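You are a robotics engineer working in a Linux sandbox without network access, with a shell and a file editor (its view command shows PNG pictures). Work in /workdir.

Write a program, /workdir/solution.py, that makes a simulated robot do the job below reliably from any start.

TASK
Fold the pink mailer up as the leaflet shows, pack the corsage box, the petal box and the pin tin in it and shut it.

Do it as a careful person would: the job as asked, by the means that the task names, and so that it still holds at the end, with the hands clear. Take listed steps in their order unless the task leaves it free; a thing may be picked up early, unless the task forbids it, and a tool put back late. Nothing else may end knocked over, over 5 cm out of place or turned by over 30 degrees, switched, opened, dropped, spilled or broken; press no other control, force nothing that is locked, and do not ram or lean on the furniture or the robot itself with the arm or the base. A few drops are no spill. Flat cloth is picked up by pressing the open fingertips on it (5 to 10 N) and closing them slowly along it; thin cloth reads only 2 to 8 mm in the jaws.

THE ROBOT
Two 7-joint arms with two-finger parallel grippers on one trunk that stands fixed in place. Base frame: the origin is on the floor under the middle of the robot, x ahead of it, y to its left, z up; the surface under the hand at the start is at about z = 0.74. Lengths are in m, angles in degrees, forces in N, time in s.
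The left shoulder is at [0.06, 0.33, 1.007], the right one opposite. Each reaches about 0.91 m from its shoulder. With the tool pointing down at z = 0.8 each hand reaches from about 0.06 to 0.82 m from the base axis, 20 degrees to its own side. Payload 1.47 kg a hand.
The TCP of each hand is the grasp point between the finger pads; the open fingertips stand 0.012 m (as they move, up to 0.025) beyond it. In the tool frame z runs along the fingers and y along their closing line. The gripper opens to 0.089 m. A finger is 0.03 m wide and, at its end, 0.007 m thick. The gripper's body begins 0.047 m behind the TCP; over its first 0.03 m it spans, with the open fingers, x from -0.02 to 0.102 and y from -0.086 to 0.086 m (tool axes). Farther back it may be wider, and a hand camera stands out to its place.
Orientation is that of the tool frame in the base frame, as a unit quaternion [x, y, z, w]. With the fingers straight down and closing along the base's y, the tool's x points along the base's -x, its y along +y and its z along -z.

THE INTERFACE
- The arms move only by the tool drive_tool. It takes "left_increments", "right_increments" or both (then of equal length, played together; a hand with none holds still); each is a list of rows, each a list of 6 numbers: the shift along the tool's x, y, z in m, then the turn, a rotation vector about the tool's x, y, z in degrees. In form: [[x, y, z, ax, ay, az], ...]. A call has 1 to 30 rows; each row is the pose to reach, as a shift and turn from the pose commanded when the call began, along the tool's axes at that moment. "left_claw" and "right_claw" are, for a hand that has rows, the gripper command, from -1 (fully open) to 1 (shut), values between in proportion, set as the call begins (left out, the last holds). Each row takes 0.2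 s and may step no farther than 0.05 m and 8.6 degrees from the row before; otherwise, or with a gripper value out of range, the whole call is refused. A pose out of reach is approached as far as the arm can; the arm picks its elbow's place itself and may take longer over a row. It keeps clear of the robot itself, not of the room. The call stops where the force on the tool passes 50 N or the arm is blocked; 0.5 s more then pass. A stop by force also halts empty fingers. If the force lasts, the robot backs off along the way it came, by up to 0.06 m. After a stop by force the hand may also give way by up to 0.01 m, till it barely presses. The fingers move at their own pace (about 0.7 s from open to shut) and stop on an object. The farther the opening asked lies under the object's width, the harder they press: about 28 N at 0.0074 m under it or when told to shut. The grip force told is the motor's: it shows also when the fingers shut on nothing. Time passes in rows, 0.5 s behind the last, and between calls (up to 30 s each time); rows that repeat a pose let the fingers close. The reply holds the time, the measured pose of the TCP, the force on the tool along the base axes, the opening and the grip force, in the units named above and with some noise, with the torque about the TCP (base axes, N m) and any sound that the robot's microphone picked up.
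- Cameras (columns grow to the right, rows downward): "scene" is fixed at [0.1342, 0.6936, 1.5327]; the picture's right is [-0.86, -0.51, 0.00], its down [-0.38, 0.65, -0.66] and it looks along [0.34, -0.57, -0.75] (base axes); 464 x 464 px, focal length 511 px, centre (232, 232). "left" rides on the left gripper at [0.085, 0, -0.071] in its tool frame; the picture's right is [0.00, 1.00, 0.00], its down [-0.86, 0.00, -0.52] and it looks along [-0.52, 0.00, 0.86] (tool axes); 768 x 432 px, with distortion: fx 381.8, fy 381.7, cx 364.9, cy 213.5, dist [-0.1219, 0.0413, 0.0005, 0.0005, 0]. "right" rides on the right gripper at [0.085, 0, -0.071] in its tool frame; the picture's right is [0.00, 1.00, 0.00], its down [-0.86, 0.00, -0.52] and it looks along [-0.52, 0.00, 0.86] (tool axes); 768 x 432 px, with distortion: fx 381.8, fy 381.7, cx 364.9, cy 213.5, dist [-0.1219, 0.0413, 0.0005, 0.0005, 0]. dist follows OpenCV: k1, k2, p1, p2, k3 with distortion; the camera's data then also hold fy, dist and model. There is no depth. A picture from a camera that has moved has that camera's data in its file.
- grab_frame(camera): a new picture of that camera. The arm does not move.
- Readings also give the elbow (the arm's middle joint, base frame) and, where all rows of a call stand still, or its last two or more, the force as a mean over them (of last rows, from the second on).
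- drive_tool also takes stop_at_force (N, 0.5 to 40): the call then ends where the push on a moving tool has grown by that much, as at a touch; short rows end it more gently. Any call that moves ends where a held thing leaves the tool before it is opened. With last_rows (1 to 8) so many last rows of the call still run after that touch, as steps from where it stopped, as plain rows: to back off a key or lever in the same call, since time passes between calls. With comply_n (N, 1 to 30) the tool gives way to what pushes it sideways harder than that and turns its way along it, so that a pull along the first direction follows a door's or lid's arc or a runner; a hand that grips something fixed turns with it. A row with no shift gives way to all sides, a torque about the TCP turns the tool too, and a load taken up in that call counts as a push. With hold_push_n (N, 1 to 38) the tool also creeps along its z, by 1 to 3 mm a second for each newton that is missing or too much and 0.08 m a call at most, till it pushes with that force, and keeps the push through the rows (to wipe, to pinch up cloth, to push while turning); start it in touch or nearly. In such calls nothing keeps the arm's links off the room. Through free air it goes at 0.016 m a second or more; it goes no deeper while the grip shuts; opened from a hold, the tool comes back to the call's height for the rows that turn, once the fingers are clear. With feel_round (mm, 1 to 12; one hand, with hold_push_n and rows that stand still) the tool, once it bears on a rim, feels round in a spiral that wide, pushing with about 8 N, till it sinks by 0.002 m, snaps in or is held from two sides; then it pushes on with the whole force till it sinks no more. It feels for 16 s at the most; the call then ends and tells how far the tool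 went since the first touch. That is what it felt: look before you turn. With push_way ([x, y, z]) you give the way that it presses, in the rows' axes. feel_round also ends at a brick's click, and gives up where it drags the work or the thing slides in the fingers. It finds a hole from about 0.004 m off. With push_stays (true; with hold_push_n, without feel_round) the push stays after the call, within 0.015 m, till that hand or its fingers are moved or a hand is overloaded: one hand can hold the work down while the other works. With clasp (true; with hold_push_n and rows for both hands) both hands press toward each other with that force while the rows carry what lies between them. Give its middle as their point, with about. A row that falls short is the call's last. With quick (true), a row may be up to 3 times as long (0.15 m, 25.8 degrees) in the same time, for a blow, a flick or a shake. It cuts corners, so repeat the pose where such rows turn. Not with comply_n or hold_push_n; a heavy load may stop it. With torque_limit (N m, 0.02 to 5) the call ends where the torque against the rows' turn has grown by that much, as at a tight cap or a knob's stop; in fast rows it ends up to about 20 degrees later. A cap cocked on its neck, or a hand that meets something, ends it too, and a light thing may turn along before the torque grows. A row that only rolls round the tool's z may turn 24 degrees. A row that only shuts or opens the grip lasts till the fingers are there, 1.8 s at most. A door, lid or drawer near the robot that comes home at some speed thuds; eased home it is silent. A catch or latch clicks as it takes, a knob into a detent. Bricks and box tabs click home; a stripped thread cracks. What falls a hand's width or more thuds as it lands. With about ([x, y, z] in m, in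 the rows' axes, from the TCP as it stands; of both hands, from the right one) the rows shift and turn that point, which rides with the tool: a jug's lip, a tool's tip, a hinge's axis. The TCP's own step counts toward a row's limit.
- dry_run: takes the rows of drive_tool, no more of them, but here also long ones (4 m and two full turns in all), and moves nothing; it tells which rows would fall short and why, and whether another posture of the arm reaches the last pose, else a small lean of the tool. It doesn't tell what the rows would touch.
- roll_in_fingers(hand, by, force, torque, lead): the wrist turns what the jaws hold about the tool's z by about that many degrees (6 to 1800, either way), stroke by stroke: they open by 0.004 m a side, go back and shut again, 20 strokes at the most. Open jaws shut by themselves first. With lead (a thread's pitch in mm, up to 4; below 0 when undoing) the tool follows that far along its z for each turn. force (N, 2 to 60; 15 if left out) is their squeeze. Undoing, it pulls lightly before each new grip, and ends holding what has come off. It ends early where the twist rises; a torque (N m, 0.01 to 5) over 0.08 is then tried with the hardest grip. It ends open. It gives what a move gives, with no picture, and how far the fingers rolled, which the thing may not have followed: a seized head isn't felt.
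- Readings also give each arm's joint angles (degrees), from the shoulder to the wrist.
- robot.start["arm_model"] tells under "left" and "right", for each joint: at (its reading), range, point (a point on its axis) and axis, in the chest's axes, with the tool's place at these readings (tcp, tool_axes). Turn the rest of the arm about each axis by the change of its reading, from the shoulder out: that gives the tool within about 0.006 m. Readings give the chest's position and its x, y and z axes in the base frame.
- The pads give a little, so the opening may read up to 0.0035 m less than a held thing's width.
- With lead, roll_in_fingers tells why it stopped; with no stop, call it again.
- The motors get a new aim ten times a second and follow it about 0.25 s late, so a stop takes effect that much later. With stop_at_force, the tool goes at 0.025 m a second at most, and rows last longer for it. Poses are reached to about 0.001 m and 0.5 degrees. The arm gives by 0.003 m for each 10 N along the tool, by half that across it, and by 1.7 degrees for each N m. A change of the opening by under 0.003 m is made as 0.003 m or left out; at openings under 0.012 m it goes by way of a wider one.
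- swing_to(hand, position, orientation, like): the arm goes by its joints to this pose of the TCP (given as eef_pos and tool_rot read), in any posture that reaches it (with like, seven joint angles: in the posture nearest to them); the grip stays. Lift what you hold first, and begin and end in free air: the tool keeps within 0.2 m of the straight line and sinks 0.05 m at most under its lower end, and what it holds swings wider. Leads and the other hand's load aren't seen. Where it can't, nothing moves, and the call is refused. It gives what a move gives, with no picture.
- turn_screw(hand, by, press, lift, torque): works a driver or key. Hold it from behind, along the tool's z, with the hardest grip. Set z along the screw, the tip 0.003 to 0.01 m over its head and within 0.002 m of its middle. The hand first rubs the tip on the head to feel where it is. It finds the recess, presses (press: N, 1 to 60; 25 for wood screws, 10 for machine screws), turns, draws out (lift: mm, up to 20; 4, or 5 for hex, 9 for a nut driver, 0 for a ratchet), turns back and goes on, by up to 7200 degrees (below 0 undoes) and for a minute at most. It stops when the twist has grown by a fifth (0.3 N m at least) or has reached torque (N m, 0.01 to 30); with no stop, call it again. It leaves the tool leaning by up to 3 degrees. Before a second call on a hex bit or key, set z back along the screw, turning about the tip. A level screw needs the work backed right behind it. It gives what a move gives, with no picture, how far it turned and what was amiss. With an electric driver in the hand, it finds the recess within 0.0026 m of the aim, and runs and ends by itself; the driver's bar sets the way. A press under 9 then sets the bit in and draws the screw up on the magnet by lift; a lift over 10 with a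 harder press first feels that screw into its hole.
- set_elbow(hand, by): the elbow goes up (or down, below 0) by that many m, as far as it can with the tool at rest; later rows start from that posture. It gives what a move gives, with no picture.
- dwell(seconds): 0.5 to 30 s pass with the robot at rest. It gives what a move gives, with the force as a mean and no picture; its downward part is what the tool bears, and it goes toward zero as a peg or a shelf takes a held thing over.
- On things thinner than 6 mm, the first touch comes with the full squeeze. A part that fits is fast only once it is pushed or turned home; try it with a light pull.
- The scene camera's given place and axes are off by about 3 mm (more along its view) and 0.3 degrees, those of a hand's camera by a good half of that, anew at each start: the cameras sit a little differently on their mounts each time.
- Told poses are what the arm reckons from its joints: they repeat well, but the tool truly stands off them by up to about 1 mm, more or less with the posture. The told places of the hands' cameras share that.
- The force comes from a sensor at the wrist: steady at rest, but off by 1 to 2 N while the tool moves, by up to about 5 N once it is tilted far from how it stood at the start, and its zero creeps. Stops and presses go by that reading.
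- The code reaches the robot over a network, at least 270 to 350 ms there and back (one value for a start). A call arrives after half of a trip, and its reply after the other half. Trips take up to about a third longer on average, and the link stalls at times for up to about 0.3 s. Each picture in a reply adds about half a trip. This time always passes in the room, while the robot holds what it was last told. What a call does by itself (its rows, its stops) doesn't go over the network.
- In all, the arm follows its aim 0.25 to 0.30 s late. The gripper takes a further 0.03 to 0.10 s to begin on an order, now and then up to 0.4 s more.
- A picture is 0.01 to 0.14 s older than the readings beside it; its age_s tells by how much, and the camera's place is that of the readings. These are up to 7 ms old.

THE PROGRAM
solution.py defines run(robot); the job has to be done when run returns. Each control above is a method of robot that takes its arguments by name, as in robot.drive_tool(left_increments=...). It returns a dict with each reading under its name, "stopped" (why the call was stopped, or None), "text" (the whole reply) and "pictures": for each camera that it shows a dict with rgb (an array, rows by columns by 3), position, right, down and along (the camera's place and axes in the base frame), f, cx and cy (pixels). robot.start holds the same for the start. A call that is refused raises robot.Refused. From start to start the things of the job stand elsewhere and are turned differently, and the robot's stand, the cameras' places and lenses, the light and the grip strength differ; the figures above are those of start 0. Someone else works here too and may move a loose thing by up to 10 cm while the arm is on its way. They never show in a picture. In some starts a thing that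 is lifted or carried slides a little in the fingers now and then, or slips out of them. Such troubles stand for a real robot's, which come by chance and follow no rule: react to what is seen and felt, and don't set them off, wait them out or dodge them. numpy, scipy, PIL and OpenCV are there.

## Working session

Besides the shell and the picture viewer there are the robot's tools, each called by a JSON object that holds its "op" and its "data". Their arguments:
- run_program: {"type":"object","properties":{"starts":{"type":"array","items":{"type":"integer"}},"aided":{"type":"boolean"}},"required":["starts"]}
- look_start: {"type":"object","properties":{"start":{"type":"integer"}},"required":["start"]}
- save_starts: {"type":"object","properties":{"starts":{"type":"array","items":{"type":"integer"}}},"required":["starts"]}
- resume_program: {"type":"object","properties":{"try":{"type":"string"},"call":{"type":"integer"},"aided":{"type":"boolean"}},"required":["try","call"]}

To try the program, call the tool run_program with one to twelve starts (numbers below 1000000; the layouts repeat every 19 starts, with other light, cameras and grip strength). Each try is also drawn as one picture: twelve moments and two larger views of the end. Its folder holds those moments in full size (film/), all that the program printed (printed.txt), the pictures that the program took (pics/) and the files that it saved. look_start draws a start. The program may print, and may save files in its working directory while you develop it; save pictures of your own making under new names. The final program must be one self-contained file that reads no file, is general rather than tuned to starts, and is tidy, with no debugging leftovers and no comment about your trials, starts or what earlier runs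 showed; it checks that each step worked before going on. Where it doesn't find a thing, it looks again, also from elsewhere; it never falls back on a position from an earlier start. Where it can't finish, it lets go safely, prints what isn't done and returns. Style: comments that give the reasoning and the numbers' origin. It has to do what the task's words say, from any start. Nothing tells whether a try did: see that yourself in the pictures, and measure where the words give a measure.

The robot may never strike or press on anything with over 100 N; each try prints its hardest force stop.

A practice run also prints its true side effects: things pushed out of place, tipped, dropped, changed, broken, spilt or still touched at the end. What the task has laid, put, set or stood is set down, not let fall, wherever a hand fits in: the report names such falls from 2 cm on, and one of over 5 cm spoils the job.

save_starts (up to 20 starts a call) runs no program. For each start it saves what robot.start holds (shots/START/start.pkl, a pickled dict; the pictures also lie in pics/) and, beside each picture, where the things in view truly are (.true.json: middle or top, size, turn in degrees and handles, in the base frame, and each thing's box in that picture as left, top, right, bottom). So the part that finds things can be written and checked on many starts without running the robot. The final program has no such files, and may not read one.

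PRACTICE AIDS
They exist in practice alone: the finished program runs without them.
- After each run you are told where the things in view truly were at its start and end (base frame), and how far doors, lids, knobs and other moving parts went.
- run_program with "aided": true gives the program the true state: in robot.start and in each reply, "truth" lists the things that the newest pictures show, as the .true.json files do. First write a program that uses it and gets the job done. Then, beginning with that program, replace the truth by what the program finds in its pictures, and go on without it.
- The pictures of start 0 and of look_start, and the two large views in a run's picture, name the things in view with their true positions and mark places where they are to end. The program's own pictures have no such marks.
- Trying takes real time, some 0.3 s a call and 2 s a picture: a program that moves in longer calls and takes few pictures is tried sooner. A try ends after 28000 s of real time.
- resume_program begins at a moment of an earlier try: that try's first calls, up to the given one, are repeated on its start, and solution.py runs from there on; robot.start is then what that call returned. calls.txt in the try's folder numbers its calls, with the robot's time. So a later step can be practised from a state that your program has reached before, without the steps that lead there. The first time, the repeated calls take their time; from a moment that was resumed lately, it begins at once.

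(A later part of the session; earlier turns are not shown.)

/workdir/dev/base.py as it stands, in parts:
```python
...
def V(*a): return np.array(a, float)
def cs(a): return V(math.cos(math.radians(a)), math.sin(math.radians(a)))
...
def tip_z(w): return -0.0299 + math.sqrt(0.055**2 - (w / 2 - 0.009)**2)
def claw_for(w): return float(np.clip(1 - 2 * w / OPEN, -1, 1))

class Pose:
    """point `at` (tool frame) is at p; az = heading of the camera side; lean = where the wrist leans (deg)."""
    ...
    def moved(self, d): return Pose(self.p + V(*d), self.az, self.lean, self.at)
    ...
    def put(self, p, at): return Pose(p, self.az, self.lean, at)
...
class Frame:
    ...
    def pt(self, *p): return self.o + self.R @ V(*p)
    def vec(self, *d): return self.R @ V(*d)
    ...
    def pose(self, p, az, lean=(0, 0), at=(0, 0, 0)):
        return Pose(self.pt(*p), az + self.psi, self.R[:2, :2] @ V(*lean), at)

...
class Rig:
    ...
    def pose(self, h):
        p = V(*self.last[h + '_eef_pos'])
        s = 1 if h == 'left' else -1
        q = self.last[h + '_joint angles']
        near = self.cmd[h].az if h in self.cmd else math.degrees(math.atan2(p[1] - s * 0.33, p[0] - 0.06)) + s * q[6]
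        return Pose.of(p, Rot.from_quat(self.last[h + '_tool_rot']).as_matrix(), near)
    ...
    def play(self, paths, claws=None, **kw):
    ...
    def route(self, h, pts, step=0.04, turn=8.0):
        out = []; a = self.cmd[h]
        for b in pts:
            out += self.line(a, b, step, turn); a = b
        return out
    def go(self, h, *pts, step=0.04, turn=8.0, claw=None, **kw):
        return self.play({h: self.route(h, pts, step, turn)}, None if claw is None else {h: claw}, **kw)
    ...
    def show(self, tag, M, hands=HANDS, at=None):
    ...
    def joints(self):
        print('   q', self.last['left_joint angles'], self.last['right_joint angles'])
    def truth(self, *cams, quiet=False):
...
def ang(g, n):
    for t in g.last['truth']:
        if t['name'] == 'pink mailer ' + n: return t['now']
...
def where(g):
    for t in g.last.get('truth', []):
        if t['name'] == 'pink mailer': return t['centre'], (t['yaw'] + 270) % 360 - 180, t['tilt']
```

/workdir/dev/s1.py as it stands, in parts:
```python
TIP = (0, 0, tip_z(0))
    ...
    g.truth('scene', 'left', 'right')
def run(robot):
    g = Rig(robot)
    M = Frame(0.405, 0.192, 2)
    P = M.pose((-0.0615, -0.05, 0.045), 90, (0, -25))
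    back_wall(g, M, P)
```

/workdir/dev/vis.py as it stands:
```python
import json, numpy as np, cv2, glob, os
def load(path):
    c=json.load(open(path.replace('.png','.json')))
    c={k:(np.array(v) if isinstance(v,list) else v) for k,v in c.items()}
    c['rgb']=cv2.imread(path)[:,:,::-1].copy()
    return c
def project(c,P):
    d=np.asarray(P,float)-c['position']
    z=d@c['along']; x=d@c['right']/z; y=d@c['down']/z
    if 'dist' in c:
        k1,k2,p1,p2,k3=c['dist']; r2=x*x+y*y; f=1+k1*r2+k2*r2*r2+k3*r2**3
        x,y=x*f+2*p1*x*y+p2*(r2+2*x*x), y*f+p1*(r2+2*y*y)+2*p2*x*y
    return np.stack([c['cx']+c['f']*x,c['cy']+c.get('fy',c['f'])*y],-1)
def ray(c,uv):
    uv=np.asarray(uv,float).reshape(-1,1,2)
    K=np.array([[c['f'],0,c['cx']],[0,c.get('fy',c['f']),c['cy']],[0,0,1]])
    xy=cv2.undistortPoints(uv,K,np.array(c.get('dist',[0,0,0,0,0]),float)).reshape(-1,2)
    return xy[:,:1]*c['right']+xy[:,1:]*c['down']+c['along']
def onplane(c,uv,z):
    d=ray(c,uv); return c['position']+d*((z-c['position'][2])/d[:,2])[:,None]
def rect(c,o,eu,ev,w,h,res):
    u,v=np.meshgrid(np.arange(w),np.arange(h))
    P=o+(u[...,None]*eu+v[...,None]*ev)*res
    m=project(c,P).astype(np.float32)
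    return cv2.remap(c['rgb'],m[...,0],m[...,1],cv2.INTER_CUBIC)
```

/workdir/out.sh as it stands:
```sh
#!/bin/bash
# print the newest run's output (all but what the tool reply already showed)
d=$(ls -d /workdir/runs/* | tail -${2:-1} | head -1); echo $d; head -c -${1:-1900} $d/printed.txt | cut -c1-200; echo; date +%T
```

```bash
cd /workdir && sed -i 's/cut -c1-200/cut -c1-260/' out.sh && ./out.sh
```

```text
/workdir/runs/020_start0
lifted     t=80.7 | l p=[166.4 188.8 140.4] e=[-0.2 -0.2 -1.1] F=[-1.5  0.2  1.5] w=40.0 | r p=[-51.9 -49.8 213.9] e=[ 0.6  0.2 -0.1] F=[-0.3 -0.1 -0.2] w=3.2 | BW=0.4 FW=73.2 LFE=-36.0 RFE=-36.0
([0.398, 0.193, 0.882], 2.0, 29)
   q [-11.7, 50.6, -27.4, 82.4, 67.0, 117.2, -27.7] [-92.4, -12.8, 139.2, 111.5, 42.2, 55.4, -64.8]
   T ([0.398, 0.193, 0.882], -88.0, 29) FW=73 LFE=-36 lid=1 RFE=-36
in         t=85.0 | l p=[157.5 116.9  60. ] e=[-0.5  0.1 -0.5] F=[-1.5  0.5  1.3] w=40.0 | r p=[-51.9 -49.7 213.9] e=[ 0.6  0.3 -0.1] F=[-0.1  0.1 -0.3] w=3.2 | BW=0.4 FW=73.2 LFE=-36.0 lid=1.0 RFE=-36.0
   T ([0.398, 0.193, 0.882], -88.0, 29) FW=73 LFE=-36 lid=1 RFE=-36
pinched    t=87.2 | l p=[157.5 117.2  63.2] e=[-0.4  0.4 -1.3] F=[-1.6  0.9  0.9] w=2.8 | r p=[-51.9 -49.6 214.2] e=[0.6 0.4 0.2] F=[-0.8  0.1  0.1] w=3.2 | FW=73.7 LFE=-36.0 LLW=17.4 RFE=-36.0 TF=0.4
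   q [-4.8, 53.1, -24.6, 91.8, 70.4, 106.9, -34.0] [-92.5, -12.7, 139.2, 111.6, 42.5, 55.3, -65.1]
0          t=89.8 | l p=[181.8 117.1  74.6] e=[-0.2  0.4 -0.5] F=[-0.9  0.3  1.2] w=2.8 | r p=[-57.4 -49.1 115.1] e=[0.3 0.9 0.3] F=[-0.9  0.2 -0.1] w=3.2 | BW=2.1 FW=93.0 LFE=-36.0 LLW=17.9 lid=2.0 RBE=0.8 RFE=-36.0 TF=0.4
     ([0.404, 0.194, 0.81], 2.0, 2) [0.13, -0.08, 0.21]
40         t=92.9 | l p=[150.2 118.6  87.9] e=[2.7 1.9 1.1] F=[6.2 2.8 4.6] w=3.2 | r p=[-64.9 -49.8  44.4] e=[-3.4  0.2 -0.6] F=[-6.9 -2.8  2.1] w=3.2 | BW=13.9 FW=99.4 LFE=-36.0 LLW=17.6 LOW=1.7 lid=19.6 RBE=0.8 RFE=-36.0 ROW=0.4 TF=0.4
     ([0.399, 0.193, 0.751], 3.0, 8) [0.11, 0.04, 0.31]
85         t=95.8 | l p=[ 66.1 118.  123.4] e=[2.  1.2 0.7] F=[2.5 2.1 3.7] w=3.2 | r p=[-63.5 -50.6  44.8] e=[-2.  -0.6 -0.2] F=[-4.2 -1.8  0.3] w=3.2 | BW=77.1 FW=91.2 LLW=17.1 LOW=0.8 lid=7.7 RBE=0.8 RFE=-36.0 ROW=0.5 TF=0.4
     ([0.402, 0.193, 0.742], 3.0, 1) [0.46, -0.09, 0.13]
   q [-10.0, 30.1, -24.9, 133.8, 82.0, 103.6, -159.4] [-93.1, -27.6, 149.6, 122.1, 69.2, 28.2, -91.8]
120        t=98.1 | l p=[ 29.5 117.5 119.9] e=[2.5 0.8 5.4] F=[ 1.2  1.4 15.9] w=3.2 | r p=[-64.  -50.4  45. ] e=[-2.5 -0.4  0. ] F=[-4.6 -1.4  1. ] w=3.2 | BW=109.0 FW=90.6 LFE=-36.0 LLW=16.9 LOW=0.8 lid=-21.9 RBE=0.8 RFE=-36.0 ROW=0.5
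     ([0.401, 0.194, 0.742], 3.0, 0) [0.37, -0.38, 0.2]
140        t=99.8 | l p=[  9.8 116.7 104.7] e=[-0.5  0.   4.2] F=[-3.7  1.9 16. ] w=3.2 | r p=[-61.9 -50.4  45.2] e=[-0.4 -0.4  0.2] F=[-1.5 -0.1 -0.3] w=3.2 | BW=135.5 FW=90.2 LBE=-1.0 LFE=-36.0 LLW=16.7 LOW=0.4 lid=-49.8 RBE=-0.5 RFE=-36.0 RLW=0.8 ROW=-0.7
     ([0.403, 0.193, 0.742], 3.0, 0) [0.43, 0.0, 0.01]
150        t=101.4 | l p=[  5.3 117.   99.7] e=[1.3 0.3 8.2] F=[-2.5  1.9 26. ] w=3.2 | r p=[-62.  -50.2  45.4] e=[-0.5 -0.2  0.4] F=[-1.3  0.1  0.1] w=3.2 | BW=141.1 FW=90.1 LBE=-6.9 LFE=-36.0 LLW=

17:54:16
```

View /workdir/runs/020_start0/film.png

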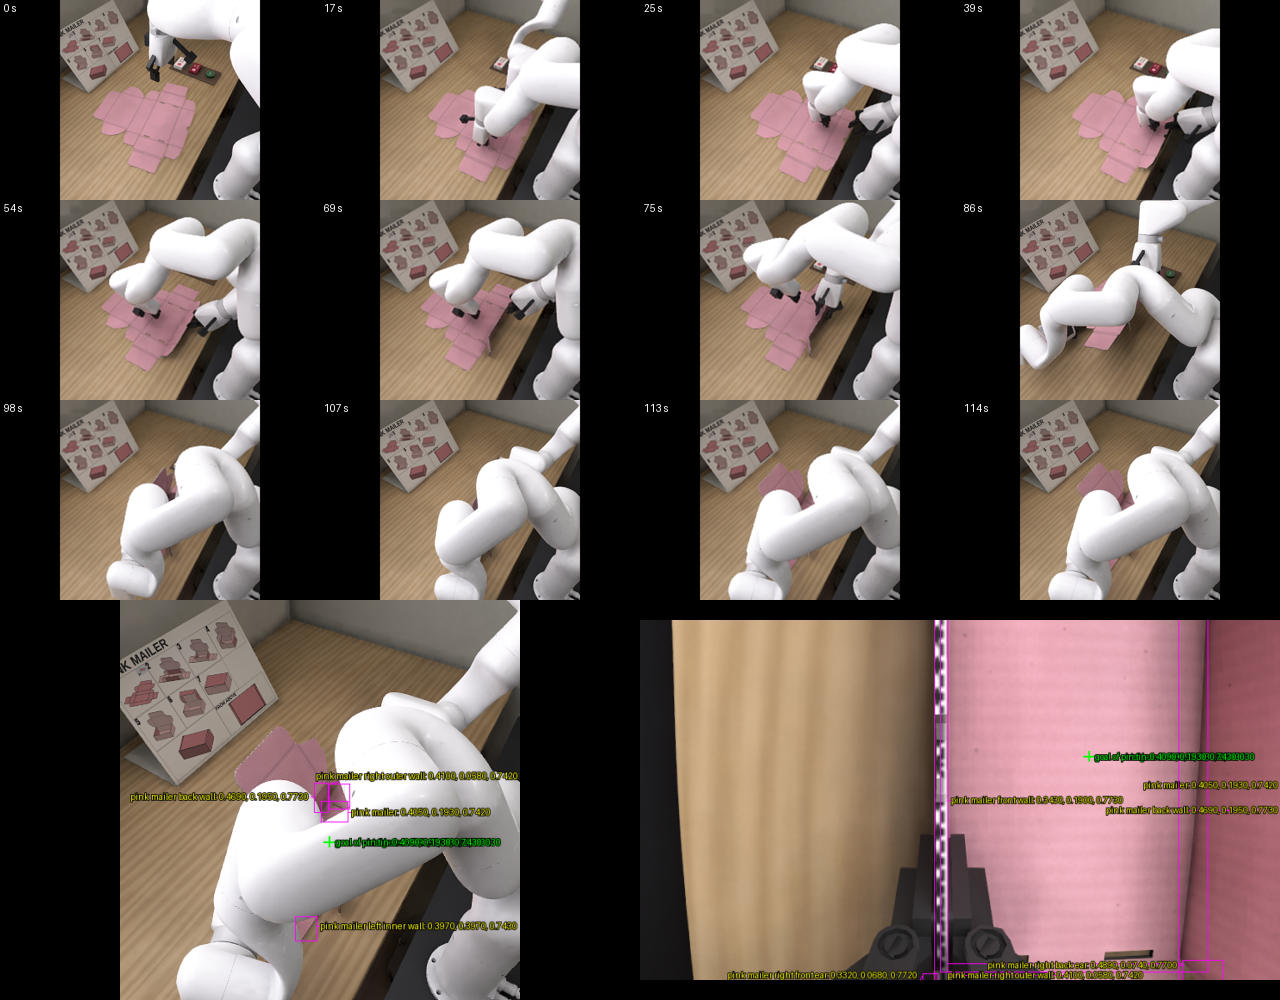

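```bash
cd /workdir; ls runs/020_start0/pics/*.png; tail -3 runs/020_start0/calls.txt
```

```text
runs/020_start0/pics/045_left.png
runs/020_start0/pics/047_left.png
runs/020_start0/pics/048_scene.png
runs/020_start0/pics/062_scene.png
runs/020_start0/pics/063_left.png
runs/020_start0/pics/067_scene.png
runs/020_start0/pics/068_left.png
runs/020_start0/pics/069_right.png
51 113.0 s grab_frame
52 113.5 s grab_frame
53 114.1 s grab_frame
```

```bash
cd /workdir && cat dev/grip.py | head -40; ls *.png dev/*.png /tmp/*.png 2>/dev/null | head -30
```

```text
import sys,pickle; sys.path.insert(0,'dev')
from vis import *
D=pickle.load(open(glob.glob('runs/011_start0/**/grip.pkl',recursive=True)[0],'rb'))
ims=[]
for (p,t,R),ax in zip(D,(1,1,0)):
    p={k:(np.array(v) if isinstance(v,(list,tuple)) else v) for k,v in p.items()}
    # which tool axis lies across the view
    ax=0 if abs(R[:,0]@p['along'])<0.5 else 1
    W=0.13; res=0.0005
    im=rect(p,t-W*R[:,ax]-0.26*R[:,2],R[:,ax],R[:,2],int(2*W/res),int(0.30/res),res)
    im=np.ascontiguousarray(np.clip((im/255.)**0.6*255,0,255).astype(np.uint8))
    for k in range(-120,121,20):
        u=int((k/1000+W)/res); cv2.line(im,(u,0),(u,600),(0,255,255) if k==0 else (0,160,0),1); cv2.putText(im,str(k),(u-12,595),0,0.35,(255,0,0),1)
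    for k in range(-240,41,20):
        v=int((k/1000+0.26)/res); cv2.line(im,(0,v),(520,v),(0,255,255) if k==0 else (0,160,0),1); cv2.putText(im,str(k),(0,v),0,0.35,(255,0,0),1)
    cv2.putText(im,'xy'[ax],(40,20),0,0.7,(255,0,0),2)
    ims.append(im)
cv2.imwrite('pics/grip.png',np.hstack(ims)[:,:,::-1])
/tmp/m.png
/tmp/m2.png
```

View /workdir/runs/020_start0/pics/068_left.png

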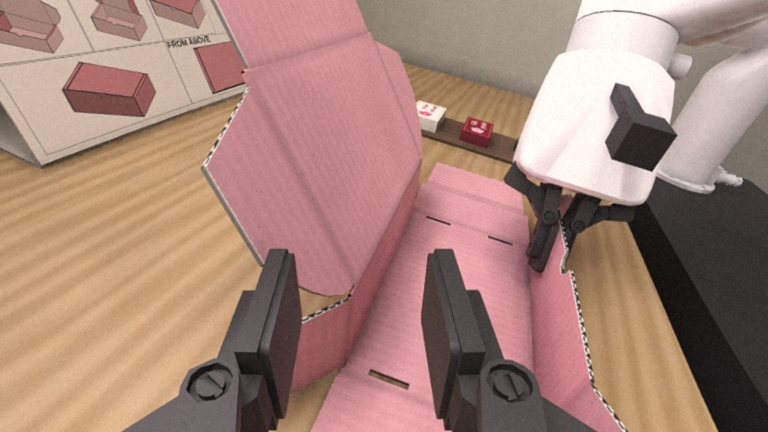

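View /workdir/pics/grip.png

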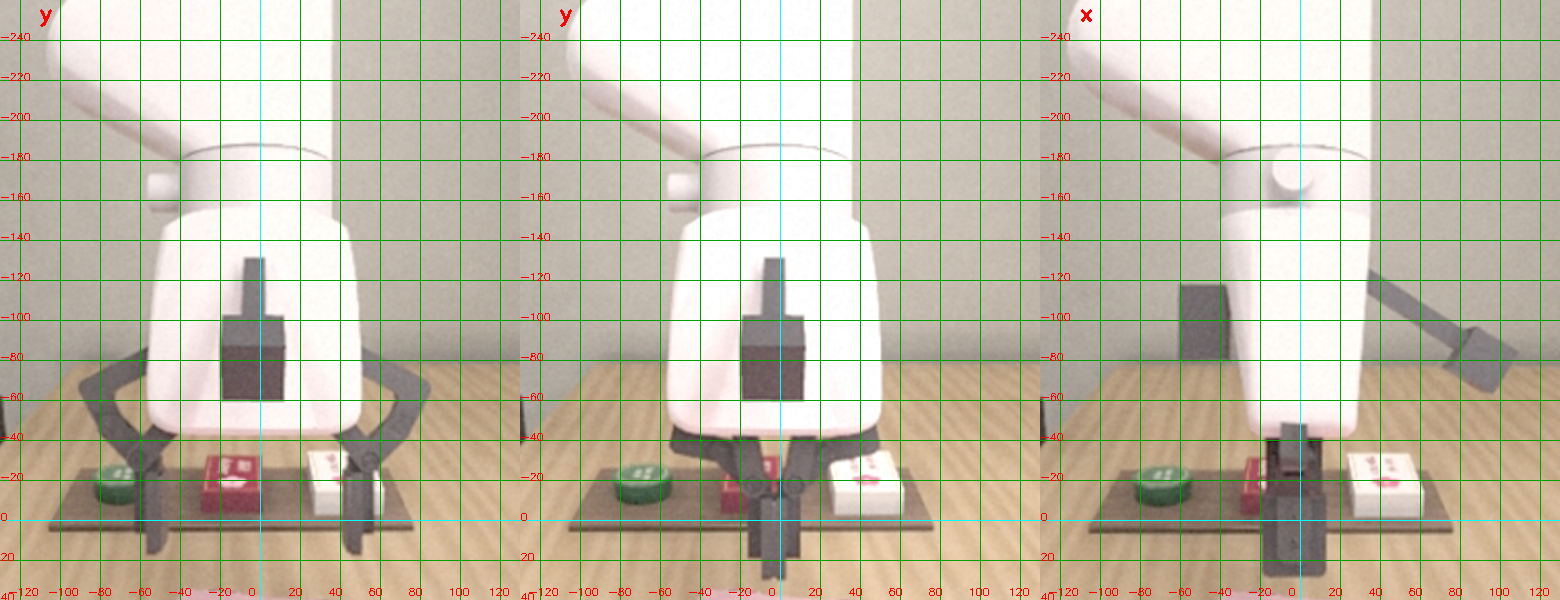

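```bash
cd /workdir && cat > dev/geo.py <<'EOF'
"""offline geometry (mm, mailer frame)"""
import sys; sys.path.insert(0,'/workdir/dev')
from base import *
def box(x0,x1,y0,y1): return [(x0,y0),(x1,y0),(x1,y1),(x0,y1)]
# name: parent, hinge point, axis, outline
PAN={'floor':(None,None,None,box(-61.5,61.5,-103,103)),
 'FW':('floor',(-61.5,0),(0,1,0),box(-124.5,-61.5,-99.9,99.9)),
 'BW':('floor',(61.5,0),(0,-1,0),box(61.5,124.5,-99.9,99.9)),
 'lid':('BW',(124.5,0),(0,-1,0),box(124.5,244.5,-93,93)),
 'TF':('lid',(244.5,0),(0,-1,0),box(244.5,302,-88,88))}
for s,n in ((1,'L'),(-1,'R')):
    m=lambda P:[(x,s*y) for x,y in P]
    PAN[n+'FE']=('FW',(0,s*99.9),(s,0,0),m([(-64,99.9),(-64,158),(-105,158),(-124.5,135),(-124.5,99.9)]))
    PAN[n+'BE']=('BW',(0,s*99.9),(s,0,0),m([(64,99.9),(64,158),(105,158),(124.5,135),(124.5,99.9)]))
    PAN[n+'OW']=('floor',(0,s*103.2),(s,0,0),m(box(-61.5,61.5,103.2,166.3)))
    PAN[n+'WT']=(n+'OW',(0,s*166.3),(s,0,0),m(box(-61.5,61.5,166.3,173.1)))
    PAN[n+'IW']=(n+'WT',(0,s*173.1),(s,0,0),m(box(-59,59,173.1,235.5)))
    PAN[n+'LW']=('lid',(0,s*92),(s,0,0),m([(237,92),(219,147),(179,147),(150,127),(135,112),(126,92)]))
def frames(A):
    F={}
    for n,(par,h,ax,_) in PAN.items():
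        if par is None: F[n]=(np.eye(3),np.zeros(3)); continue
        R0,t0=F[par]; h=V(h[0],h[1],1.5); Q=Rot.from_rotvec(V(*ax)*A.get(n,0),degrees=True).as_matrix()
        F[n]=(R0@Q,R0@(h-Q@h)+t0)
    return F
def polydist(poly,P):
    poly=np.array(poly,float); d=np.full(len(P),1e9); pos=np.ones(len(P),bool); neg=pos.copy()
    for a,b in zip(poly,np.roll(poly,-1,0)):
        e=b-a; t=np.clip((P-a)@e/(e@e),0,1); d=np.minimum(d,np.linalg.norm(P-a-t[:,None]*e,axis=1))
        c=e[0]*(P-a)[:,1]-e[1]*(P-a)[:,0]; pos&=c>=0; neg&=c<=0
    return np.where(pos|neg,0,d)
def dist(A,P,names=None):
    out={}
    for n,(R,t) in frames(A).items():
        if names and n not in names: continue
        L=(P-t)@R; d=np.hypot(polydist(PAN[n][3],L[:,:2]),L[:,2]-1.5)-1.5
        i=d.argmin(); out[n]=(d[i],L[i],i)
    return out
def shell(x0,x1,y0,y1,z,step=2.5):
    xs=np.linspace(x0,x1,max(2,int((x1-x0)/step)+1)); ys=np.linspace(y0,y1,max(2,int((y1-y0)/step)+1))
    return [(x,y,z) for x in xs for y in (y0,y1)]+[(x,y,z) for x in (x0,x1) for y in ys]
_G={}
def gripper(w):
    w=round(w,1)
    if w in _G: return _G[w]
    T=tip_z(w/1000)*1000; P=[]
    for s in np.arange(0,50,2.):
        o=np.interp(s,[0,10,12,38,44,50],[6,7.5,13,14,18,17])
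        for k in (1,-1):
            for (x,y,z) in shell(-15,15,w/2,w/2+min(o,6),T-s,2)+shell(-11,11,w/2,w/2+o,T-s,2): P.append((x,k*y,z))
    ky,kz=np.interp(w,[0,45,89],[52,72,86]),np.interp(w,[0,45,89],[-36,-46,-65])
    for u in np.linspace(0,1,20):
        for k in (1,-1):
            for x in (-7,0,7): P.append((x,k*(w/2+17+u*(ky-w/2-17)),T-48+u*(kz-T+48))); P.append((x,k*(ky+u*(50-ky)),kz+u*(min(kz,-45)-w/4.5-kz)))
    for z in np.arange(-45,-156,-4.): x=np.interp(z,[-155,-100,-45],[37,33,26]); y=np.interp(z,[-155,-100,-45],[45,52,53]); P+=shell(-x,x,-y,y,z,4)
    P+=[(x,y,-45) for x in np.arange(-26,27,4.) for y in np.arange(-52,53,4.)]
    for z in np.arange(-156,-280,-6.): r=38 if z>-185 else 50; P+=[(r*cs(a)[0],r*cs(a)[1],z) for a in range(0,360,10)]
    for z in np.arange(-83,-121,-4.): P+=shell(-58,-35,-18,18,z,4)
    for z in np.arange(-62,-96,-4.): P+=shell(75,103,-16,16,z,4)
    for u in np.linspace(0,1,15): P+=shell(35+43*u-4,35+43*u+4,-5,5,-120+30*u,8)
    _G[w]=np.array(P,float); return _G[w]
def pts(pose,w=0): return gripper(w)@pose.R.T+pose.tcp*1000
def clear(A,pose,w=0,skip=(),lim=8):
    P=pts(pose,w); D=dist(A,P); s=' '.join('%s:%.0f'%(n,d[0]) for n,d in D.items() if d[0]<lim and n not in skip)
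    if P[:,2].min()<lim: s+=' table:%.0f'%P[:,2].min()
    return s
def between(a,wa,b,wb):
    from scipy.spatial import cKDTree
    return cKDTree(pts(a,wa)).query(pts(b,wb)[::3])[0].min()
def pushed(A,name,pose,w=0,back=25,step=1.0,hi=185):
    """turn hinge `name` up from A[name] until it is free of the gripper; returns contact"""
    P=pts(pose,w); P=P[gripper(w)[:,2]>-130]; hit=None
    while A[name]<hi:
        d=dist(A,P,[name])[name]
        if d[0]>0.6: break
        hit=d[1],P[d[2]]; A[name]+=step
    return hit
EOF
cat > dev/p_ear.py <<'EOF'
from geo import *
M=Frame(0,0,0,0); TIP=(0,0,tip_z(0))
def E(end,side,a,az,lean,rho=0.036,z=0.016):
    u=V(-end*cs(a)[1],side*cs(a)[0],0); n=V(-end*cs(a)[0],-side*cs(a)[1],0)
    P=Pose((0,0,0),az,lean,TIP)
    h=0.015*abs(n@P.R[:,0])+0.006*abs(n@P.R[:,1])+0.0015
    return P.put(V(end*0.0615,side*0.0999,z)+rho*u-h*n,TIP)
H=Pose((-0.0615,-0.05,0.045),90,(0,-25))
for end,name,keys in ((-1,'LFE',[(-60,-90,(-25,5)),(0,-90,(-25,10)),(45,-90,(-15,20)),(90,-90,(0,25)),(130,-90,(12,20)),(165,-90,(20,12))]),
                      (-1,'LFE',[(-60,180,(-15,-5)),(0,180,(-15,5)),(45,180,(-10,20)),(90,180,(0,25)),(130,180,(10,20)),(165,180,(12,10))]),
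                      (1,'LBE',[(-62,180,(20,50)),(-30,180,(20,50)),(0,180,(15,45)),(45,180,(0,40)),(90,180,(-10,30)),(130,180,(-20,20)),(165,180,(-20,10))]),
                      (1,'LBE',[(-62,90,(20,50)),(-30,90,(20,50)),(0,90,(15,45)),(45,90,(0,40)),(90,90,(-10,30)),(130,90,(-20,20)),(165,90,(-25,10))])):
    A=dict(FW=90,BW=86,lid=-31,LFE=-36,RFE=-36,LBE=-37,RBE=-37,LLW=7)
    print(name)
    K=np.array([(k[0],k[1],*k[2]) for k in keys],float)
    for i,a in enumerate(np.arange(K[0,0],K[-1,0]+.1,2.5)):
        v=[np.interp(a,K[:,0],K[:,j]) for j in (1,2,3)]
        P=E(end,1,a,v[0],v[1:]); hit=pushed(A,name,P)
        if i%8==0 or a>163: print('  %4.0f -> %4.0f'%(a,A[name]),None if hit is None else 'rho %.0f z %.0f'%(hit[0][1]-99.9,hit[1][2]),clear(A,P,0,[name],15),'holder %.0f'%between(P,0,H,3))
EOF
cd dev && python3 p_ear.py
```

```text
LFE
   -60 ->  -36 None  table:12 holder 56
   -40 ->  -36 None  table:12 holder 54
   -20 ->  -18 rho 46 z 31  table:11 holder 50
     0 ->    3 rho 49 z 30 LOW:12 table:11 holder 47
    20 ->   22 rho 24 z 22 LOW:8 table:10 holder 48
    40 ->   42 rho 29 z 22 LOW:7 table:10 holder 52
    60 ->   62 rho 34 z 23 LOW:6 table:9 holder 52
    80 ->   81 rho 39 z 22 LOW:7 table:10 holder 46
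   100 ->  102 rho 33 z 22 floor:14 LOW:7 table:10 holder 36
   120 ->  121 rho 38 z 22 floor:9 LOW:7 table:10 holder 29
   140 ->  141 rho 43 z 22 floor:7 FW:14 LOW:10 table:10 holder 29
   160 ->  162 rho 40 z 34 floor:8 FW:12 table:11 holder 25
   165 ->  167 rho 42 z 34 floor:8 FW:9 table:11 holder 24
LFE
   -60 ->  -36 None  table:12 holder 36
   -40 ->  -36 None  table:12 holder 50
   -20 ->  -19 rho 37 z 20  table:12 holder 65
     0 ->    1 rho 42 z 19  table:12 holder 78
    20 ->   21 rho 36 z 20 LOW:12 table:12 holder 93
    40 ->   41 rho 41 z 21 LOW:9 table:11 holder 102
    60 ->   61 rho 46 z 20 LOW:9 table:12 holder 99
    80 ->   82 rho 45 z 33 LOW:10 table:13 holder 89
   100 ->  103 rho 27 z 33 floor:11 LOW:10 table:13 holder 77
   120 ->  122 rho 26 z 20 floor:9 LOW:10 table:12 holder 65
   140 ->  142 rho 31 z 20 floor:9 table:12 holder 49
   160 ->  161 rho 36 z 20 floor:9 FW:12 table:12 holder 27
   165 ->  166 rho 38 z 20 floor:9 FW:9 table:12 holder 22
LBE
   -62 ->  -34 rho 57 z 43 LLW:7 table:7 holder 177
   -42 ->  -29 rho 58 z 38 LLW:9 table:7 holder 186
   -22 ->  -18 rho 57 z 33 LLW:4 table:7 holder 191
    -2 ->    1 rho 41 z 15 LOW:13 LLW:6 table:8 holder 184
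    18 ->   21 rho 38 z 22 LOW:9 LLW:6 table:10 holder 169
    38 ->   41 rho 42 z 20 LOW:9 LLW:5 table:12 holder 152
    58 ->   60 rho 47 z 19 LOW:9 table:12 holder 132
    78 ->   79 rho 51 z 17 LOW:8 table:11 holder 109
    98 ->   99 rho 24 z 22 floor:8 LFE:12 LOW:7 table:10 holder 89
   118 ->  118 rho 27 z 23 floor:6 LFE:1 LOW:8 table:9 holder 72
   138 ->  138 rho 31 z 23 floor:6 FW:11 LFE:-1 table:9 holder 53
   158 ->  157 rho 36 z 22 floor:7 FW:4 BW:14 LFE:1 table:10 holder 32
LBE
   -62 ->  -30 rho 57 z 46 LLW:12 table:-15 holder 184
   -42 ->  -26 rho 59 z 32  table:-15 holder 191
   -22 ->  -13 rho 48 z 19  table:-11 holder 192
    -2 ->    5 rho 53 z 19 LOW:5 table:-2 holder 183
    18 ->   25 rho 41 z 34 LOW:2 LWT:15 table:5 holder 173
    38 ->   42 rho 32 z 26 LOW:3 table:6 holder 163
    58 ->   61 rho 36 z 25 LOW:4 table:7 holder 146
    78 ->   80 rho 41 z 23 LOW:4 LLW:10 table:7 holder 122
    98 ->   99 rho 34 z 24 floor:13 LOW:5 table:8 holder 95
   118 ->  118 rho 39 z 23 floor:8 FW:12 LFE:12 LOW:6 table:9 holder 71
   138 ->  138 rho 44 z 23 floor:6 FW:10 LFE:10 LOW:9 table:9 holder 47
   158 ->  158 rho 48 z 21 floor:8 table:11 holder 25
```

```bash
cd /workdir && cat > dev/p_ear.py <<'EOF'
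from geo import *
M=Frame(0,0,0,0); TIP=(0,0,tip_z(0))
def E(end,side,a,az,lean,rho=0.036,z=0.016):
    u=V(-end*cs(a)[1],side*cs(a)[0],0); n=V(-end*cs(a)[0],-side*cs(a)[1],0)
    P=Pose((0,0,0),az,lean,TIP)
    h=0.015*abs(n@P.R[:,0])+0.006*abs(n@P.R[:,1])+0.0015
    return P.put(V(end*0.0615,side*0.0999,z)+rho*u-h*n,TIP)
H=Pose((-0.0615,-0.055,0.045),90,(0,-25))
A=dict(FW=90,BW=86,lid=-31,LFE=-36,RFE=-36,LBE=-37,RBE=-37,LLW=7)
for end,name,keys in ((1,'LBE',[(-75,180,(35,45)),(-35,180,(25,48)),(0,180,(15,48)),(45,180,(0,42)),(90,180,(-8,30)),(130,180,(-12,18)),(165,180,(-12,10))]),
                      (-1,'LFE',[(-65,180,(-15,0)),(0,180,(-15,5)),(45,180,(-10,20)),(90,180,(0,22)),(130,180,(8,16)),(165,180,(12,10))])):
    print(name)
    K=np.array([(k[0],k[1],*k[2]) for k in keys],float)
    for i,a in enumerate(np.arange(K[0,0],K[-1,0]+.1,2.5)):
        v=[np.interp(a,K[:,0],K[:,j]) for j in (1,2,3)]
        P=E(end,1,a,v[0],v[1:]); hit=pushed(A,name,P)
        if i==0:
            for b in (0,.02,.04,.06): print('   in',clear(A,P.moved(-b*P.R[:,2]),0,[],15))
        if i%8==0 or a>163: print('  %4.0f -> %4.0f'%(a,A[name]),None if hit is None else 'rho %.0f z %.0f'%(hit[0][1]-99.9,hit[1][2]),clear(A,P,0,[name],15),'holder %.0f'%between(P,0,H,3))
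    A[name]=88
    for b in (0,.02,.04,.06): print('   out',clear(A,P.moved((0,0,b)),0,[name],15))
EOF
cd dev && python3 p_ear.py
```

```text
LBE
   in LBE:10 LLW:13 table:4
   in LBE:12
   in LBE:13
   in 
   -75 ->  -37 None LLW:13 table:4 holder 188
   -55 ->  -37 None  table:5 holder 192
   -35 ->  -28 rho 57 z 36 LLW:14 table:6 holder 197
   -15 ->  -12 rho 38 z 16 LLW:5 table:7 holder 197
     5 ->    8 rho 35 z 23 LOW:11 LLW:10 table:9 holder 186
    25 ->   28 rho 39 z 22 LOW:9 LLW:9 table:10 holder 171
    45 ->   47 rho 44 z 20 LOW:9 LLW:12 table:12 holder 153
    65 ->   67 rho 48 z 19 LOW:9 table:12 holder 130
    85 ->   86 rho 52 z 17 floor:13 LOW:8 table:11 holder 106
   105 ->  106 rho 24 z 21 floor:8 LFE:14 LOW:8 table:11 holder 88
   125 ->  125 rho 28 z 21 floor:8 LFE:7 LOW:11 table:11 holder 68
   145 ->  145 rho 33 z 21 floor:8 LFE:10 table:11 holder 50
   165 ->  165 rho 38 z 20 floor:9 FW:13 BW:11 LFE:13 table:12 holder 35
   out floor:9 FW:13 BW:11 LFE:13 table:12
   out BW:12
   out BW:13 lid:15
   out 
LFE
   in LFE:12 table:12
   in 
   in 
   in 
   -65 ->  -36 None  table:12 holder 47
   -45 ->  -36 None  table:12 holder 59
   -25 ->  -24 rho 35 z 20  table:12 holder 71
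    -5 ->   -4 rho 41 z 19  table:12 holder 81
    15 ->   17 rho 34 z 20 LOW:13 table:12 holder 95
    35 ->   36 rho 40 z 21 LOW:10 table:11 holder 105
    55 ->   56 rho 45 z 20 LOW:9 table:12 holder 105
    75 ->   77 rho 44 z 33 LOW:10 table:13 holder 94
    95 ->  101 rho 26 z 32 floor:13 LBE:13 LOW:11 table:14 holder 80
   115 ->  118 rho 31 z 32 floor:10 LBE:11 LOW:10 table:13 holder 67
   135 ->  137 rho 29 z 20 floor:9 LBE:9 LOW:15 table:12 holder 52
   155 ->  156 rho 35 z 20 floor:9 FW:14 table:12 holder 35
   165 ->  166 rho 38 z 20 floor:9 FW:9 table:12 holder 27
   out floor:9 FW:9 table:12
   out FW:9
   out FW:9
   out 
```

```bash
cd /workdir && python3 - <<'EOF'
s=open('dev/s1.py').read()
open('dev/s1.py','w').write(s[:s.index('def run(robot)')])
EOF
cat > dev/s2.py <<'EOF'
HAND = {1: 'left', -1: 'right'}
def hold_pose(M, s): return M.pose((-0.0615, 0.052 * s, 0.045), -90 * s, (0, 25 * s))
def take_front(g, M, s, press=0.004):
    h = HAND[s]; P = hold_pose(M, s)
    up = P.moved(-0.045 * P.R[:, 2])
    g.go(h, up.moved((0, 0.03 * s, 0.06)), up, claw=claw_for(0.045))
    g.go(h, P, step=0.012)
    g.play({h: [P]}, {h: 1}); g.show('take', M, [h])
    return P
def let_front(g, M, s):
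    h = HAND[s]; P = g.cmd[h]
    g.play({h: [P] * 3 + g.route(h, [P.moved(-0.05 * P.R[:, 2]), P.moved(-0.05 * P.R[:, 2] + M.vec(0, 0.08 * s, 0.07))])}, {h: claw_for(0.035)})
EAR = {1: np.array([(-75, 35, 45), (-35, 25, 48), (0, 15, 48), (45, 0, 42), (90, -8, 30), (130, -12, 18), (165, -12, 10)], float),
       -1: np.array([(-65, -15, 0), (0, -15, 5), (45, -10, 20), (90, 0, 22), (130, 8, 16), (165, 12, 10)], float)}
def ear_pose(M, end, s, a):
    K = EAR[end]; c, sn = cs(a)
    P = M.pose((0, 0, 0), -180 * s, (np.interp(a, K[:, 0], K[:, 1]), s * np.interp(a, K[:, 0], K[:, 2])), TIP)
    u, n = M.vec(-end * sn, s * c, 0), M.vec(-end * c, -s * sn, 0)
    h = 0.015 * abs(n @ P.R[:, 0]) + 0.006 * abs(n @ P.R[:, 1]) + 0.0015
    return P.put(M.pt(end * 0.0615, s * 0.0999, 0.018) + 0.036 * u - h * n, TIP)
def ear(g, M, end, s, goals):
    h = HAND[s]; a0 = EAR[end][0, 0]
    name = '%s %s ear' % (h, 'back' if end > 0 else 'front')
    A = ear_pose(M, end, s, a0)
    g.go(h, A.moved(-0.075 * A.R[:, 2] + V(0, 0, 0.03)), A.moved(-0.06 * A.R[:, 2]), claw=1); g.joints(); g.truth(h, quiet=True)
    g.go(h, A, step=0.015); g.show('in', M, [h])
    for a in goals:
        g.go(h, *[ear_pose(M, end, s, t) for t in np.linspace(a0, a, int(abs(a - a0) / 10) + 2)[1:]], step=0.012); g.show('a%d' % a, M, [h])
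        a0 = a - 85
        g.go(h, *[ear_pose(M, end, s, t) for t in np.linspace(a, a0, 7)[1:]], step=0.015); print('     rest', ang(g, name), where(g))
    c = g.cmd[h]
    g.go(h, c.moved(-0.03 * c.R[:, 2]), c.moved(-0.08 * c.R[:, 2] + V(0, 0, 0.02)))
def run(robot):
    g = Rig(robot)
    M = Frame(0.405, 0.193, 2)
    print(g.cmd['left'].az, g.cmd['left'].lean)
    g.go('left', g.cmd['left'].moved((0, 0.04, 0.03)), M.pose((0.02, 0.22, 0.14), -120, (10, 45)), M.pose((0.05, 0.2, 0.13), -180, (20, 45)), claw=1); g.joints()
    g.go('right', g.cmd['right'].moved((0, 0, -0.003)))
    ear(g, M, 1, 1, (120, 140, 150, 160))
    g.go('left', M.pose((-0.03, 0.17, 0.11), -180, (-10, 20), TIP))
    ear(g, M, -1, 1, (120, 140, 150, 160))
    g.truth('scene', 'right')
EOF
cat dev/base.py dev/s1.py dev/s2.py > solution.py
```

```text
(no output)
```

{"op": "resume_program", "data": {"try": "020_start0", "call": 53, "aided": true}}

```text
start 0: the program ran to its end; ended at 180 s after 29 calls; force stops 0; side effects: mailer front is still touched; picture: runs/021_start0/film.png
truly, at the start (base frame, m): pink mailer middle [0.419, 0.2, 0.741], turned -79.0 degrees; corsage box middle [0.517, -0.177, 0.756], turned -90.0 degrees; pink mailer inside top [0.423, 0.201, 0.743], turned -79.0 degrees; petal box middle [0.432, -0.177, 0.755], turned -90.0 degrees; pin tin middle [0.347, -0.177, 0.754], turned -90.0 degrees; order board middle [0.432, -0.177, 0.743], turned -90.0 degrees; pink mailer front wall middle [0.328, 0.183, 0.741], turned to 0.0 degrees (shut 90.0, open 0.0); pink mailer back wall middle [0.511, 0.217, 0.741], turned to -0.0 degrees (shut 90.0, open 0.0); pink mailer left outer wall middle [0.394, 0.333, 0.741], turned to 0.0 degrees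 (shut 90.0, open 0.0); pink mailer left front ear middle [0.306, 0.309, 0.741], turned to -0.0 degrees (shut 90.0, open 0.0); pink mailer right outer wall middle [0.444, 0.067, 0.741], turned to 0.0 degrees (shut 90.0, open 0.0); pink mailer left back ear middle [0.486, 0.342, 0.741], turned to 0.0 degrees (shut 90.0, open 0.0); pink mailer left wall top middle [0.388, 0.367, 0.741], turned to 0.0 degrees (shut 90.0, open 0.0); pink mailer right front ear middle [0.352, 0.058, 0.741], turned to -0.0 degrees (shut 90.0, open 0.0); pink mailer right back ear middle [0.533, 0.092, 0.741], turned to 0.0 degrees (shut 90.0, open 0.0); pink mailer right wall top middle [0.45, 0.033, 0.741], turned to 0.0 degrees (shut 90.0, open 0.0)
truly, at the end (base frame, m): pink mailer middle [0.404, 0.192, 0.742], turned -88.0 degrees; corsage box middle [0.517, -0.177, 0.756], turned -90.0 degrees; pink mailer inside top [0.408, 0.192, 0.743], turned -88.0 degrees; pin tin middle [0.347, -0.177, 0.754], turned -90.0 degrees; pink mailer front wall middle [0.343, 0.19, 0.773], turned to 90.4 degrees (shut 90.0, open 0.0); pink mailer right front ear middle [0.331, 0.067, 0.772], turned to -35.9 degrees (shut 90.0, open 0.0); pink mailer right outer wall middle [0.409, 0.057, 0.742], turned to 0.4 degrees (shut 90.0, open 0.0); pink mailer left front ear middle [0.322, 0.311, 0.772], turned to -35.9 degrees (shut 90.0, open 0.0); pink mailer left back ear middle [0.441, 0.298, 0.776], turned to 80.0 degrees (shut 90.0, open 0.0); pink mailer left wall top middle [0.398, 0.362, 0.742], turned to -0.0 degrees (shut 90.0, open 0.0); pink mailer back wall middle [0.472, 0.195, 0.773], turned to 79.1 degrees (shut 90.0, open 0.0); pink mailer left outer wall middle [0.399, 0.327, 0.742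], turned to 0.4 degrees (shut 90.0, open 0.0); pink mailer right wall top middle [0.411, 0.022, 0.742], turned to -0.0 degrees (shut 90.0, open 0.0); pink mailer left inner wall middle [0.397, 0.396, 0.742], turned to -0.0 degrees (shut 90.0, open 0.0); pink mailer left lid wing middle [0.515, 0.312, 0.848], turned to 6.7 degrees (shut 90.0, open 0.0); pink mailer right back ear middle [0.489, 0.071, 0.769], turned to -27.9 degrees (shut 90.0, open 0.0)
truly, parts that move: pink mailer front wall turns from 90 (shut) to 0 (open) degrees: 0 at the start, 0 to 99.4 on the way, 90.4 at the end; pink mailer back wall turns from 90 (shut) to 0 (open) degrees: -0 at the start, -0 to 162 on the way, 79.1 at the end; pink mailer left outer wall turns from 90 (shut) to 0 (open) degrees: 0 at the start, 0 to 1.7 on the way, 0.4 at the end; pink mailer left front ear turns from 90 (shut) to 0 (open) degrees: -0 at the start, -36 to -0 on the way, -35.9 at the end; pink mailer right outer wall turns from 90 (shut) to 0 (open) degrees: 0 at the start, -1.1 to 0.5 on the way, 0.4 at the end; pink mailer left back ear turns from 90 (shut) to 0 (open) degrees: 0 at the start, -74.2 to 152.4 on the way, 80 at the end; pink mailer left wall top turns from 90 (shut) to 0 (open) degrees: 0 at the start, 0 to 0 on the way, -0 at the end; pink mailer right front ear turns from 90 (shut) to 0 (open) degrees: -0 at the start, -36 to -0 on the way, -35.9 at the end
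rest 57.0 ([0.405, 0.193, 0.742], 2.0, 0)
a140       t=135.2 | l p=[26.2 82.3 18.3] e=[ 0.1 -0.3  0.3] F=[-0.4  0.8  0.6] w=0.0 | BW=80.7 FW=90.4 LBE=131.4 LFE=-36.0 LLW=6.8 LOW=0.5 RFE=-36.0 ROW=0.4
     rest 67.2 ([0.405, 0.193, 0.742], 2.0, 0)
a150       t=140.4 | l p=[28.6 77.  18.2] e=[-0.4 -0.1  0.2] F=[-0.9  0.5  0.8] w=0.0 | BW=80.1 FW=90.4 LBE=140.9 LFE=-36.0 LLW=6.8 LOW=0.5 lid=-33.1 RFE=-36.0 ROW=0.4
     rest 73.6 ([0.405, 0.192, 0.741], 2.0, 0)
a160       t=145.6 | l p=[33.2 72.3 17.9] e=[ 0.   0.4 -0.1] F=[-0.7  0.3  0.6] w=0.0 | BW=79.5 FW=90.4 LBE=152.4 LFE=-36.0 LLW=6.7 LOW=0.5 lid=-33.2 RFE=-35.9 ROW=0.4
     rest 80.2 ([0.404, 0.193, 0.742], 2.0, 0)
   >> left hand out of reach, approached as far as the arm can: row 2 (row 2: the arm would meet the robot's body; short by 0.026 m and 4.0 degrees)
   q [-140.5, 72.9, 121.4, 170.0, -53.4, 61.7, -148.2] [-94.0, -27.7, 150.7, 121.9, 69.3, 27.4, -91.4]
   >> left hand out of reach, approached as far as the arm can: row 3 (row 3: the arm would meet the robot's body; short by 0.014 m and 1.0 degrees)
in         t=155.9 | l p=[-77.  131.3  89.6] e=[0. 0. 0.] F=[ 0.2 -0.3  0.7] w=0.0 | BW=79.3 FW=90.4 LBE=80.1 LFE=-35.9 LOW=0.5 lid=-33.4 RBE=-28.7 RFE=-35.9 ROW=0.4
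   >> left hand out of reach, approached as far as the arm can: row 1 (row 1: the arm would meet the robot's body; short by 0.011 m and 1.0 degrees)
a120       t=157.0 | l p=[-76.8 131.3  89.9] e=[0. 0. 0.] F=[ 0.2 -0.1  0.8] w=0.0 | BW=79.3 FW=90.4 LBE=80.1 LFE=-35.9 LOW=0.5 lid=-33.4 RBE=-28.6 RFE=-35.9 ROW=0.4
   >> left hand out of reach, approached as far as the arm can: row 12 (row 12: the arm would meet the robot's body; short by 0.009 m and 3.0 degrees)
     rest -35.9 ([0.404, 0.192, 0.742], 2.0, 0)
a140       t=164.2 | l p=[-25.5  82.6  17.7] e=[ 0.4 -0.2 -0.3] F=[-0.8  0.5  0.1] w=0.0 | BW=79.2 FW=90.4 LBE=80.0 LFE=-35.9 LLW=6.7 LOW=0.5 RBE=-28.3 RFE=-35.9 ROW=0.4
     rest -35.9 ([0.404, 0.192, 0.742], 2.0, 0)
a150       t=170.3 | l p=[-29.5  77.4  17.8] e=[-0.7  0.2 -0.2] F=[-0.7  0.2  0.1] w=0.0 | BW=79.2 FW=90.4 LBE=80.0 LFE=-35.9 LLW=6.7 LOW=0.4 RBE=-28.2 RFE=-35.9 ROW=0.4
     rest -35.9 ([0.404, 0.192, 0.742], 2.0, 0)
a160       t=175.3 | l p=[-33.7  72.4  17.4] e=[-0.6  0.5 -0.6] F=[-0.6  0.1  0. ] w=0.0 | BW=79.1 FW=90.4 LBE=80.0 LFE=-35.9 LLW=6.7 LOW=0.4 RBE=-28.0 RFE=-35.9 ROW=0.4
     rest -35.9 ([0.404, 0.192, 0.742], 2.0, 0)
   T ([0.404, 0.192, 0.742], -88.0, 0) BW=79 FW=90 LBE=80 LFE=-36 LLW=7 RBE=-28 RFE=-36
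```

```bash
cd /workdir && ./out.sh
```

```text
/workdir/runs/021_start0
-60.11561912708268 [-29.61490991  81.51846038]
   q [-91.7, 62.9, 79.8, 112.7, -18.5, 82.9, -175.2] [-93.0, -27.7, 149.5, 122.0, 69.6, 28.0, -91.5]
   q [-58.0, 79.6, 70.0, 75.8, -22.6, 98.9, -168.4] [-93.0, -28.0, 149.4, 121.8, 69.8, 28.0, -91.7]
in         t=125.0 | l p=[99.5 96.5 18.6] e=[-0.  -0.7  0.6] F=[-2.3  0.8  0. ] w=0.0 | BW=81.2 FW=90.4 LBE=-36.3 LLW=6.8 LOW=0.5 lid=-32.5 RFE=-36.0 ROW=0.4
a120       t=129.9 | l p=[23.9 92.6 18.4] e=[ 0.2 -0.7  0.4] F=[0.  1.4 1.5] w=0.0 | BW=82.6 FW=90.5 LBE=113.3 LFE=-36.0 LLW=6.8 LOW=0.5 RFE=-36.0 ROW=0.4
     rest 57.0 ([0.405, 0.193, 0.742], 2.0, 0)
a140       t=135.2 | l p=[26.2 82.3 18.3] e=[ 0.1 -0.3  0.3] F=[-0.4  0.8  0.6] w=0.0 | BW=80.7 FW=90.4 LBE=131.4 LFE=-36.0 LLW=6.8 LOW=0.5 RFE=-36.0 ROW=0.4
     rest 67.2 ([0.405, 0.193, 0.742], 2.0, 0)
a150       t=140.4 | l p=[28.6 77.  18.2] e=[-0.4 -0.1  0.2] F=[-0.9  0.5  0.8] w=0.0 | BW=80.1 FW=90.4 LBE=140.9 LFE=-36.0 LLW=6.8 LOW=0.5 lid=-33.1 RFE=-36.0 ROW=0.4
     rest 73.6 ([0.405, 0.192, 0.741], 2.0, 0)
a160       t=145.6 | l p=[33.2 72.3 17.9] e=[ 0.   0.4 -0.1] F=[-0.7  0.3  0.6] w=0.0 | BW=79.5 FW=90.4 LBE=152.4 LFE=-36.0 LLW=6.7 LOW=0.

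17:59:20
```

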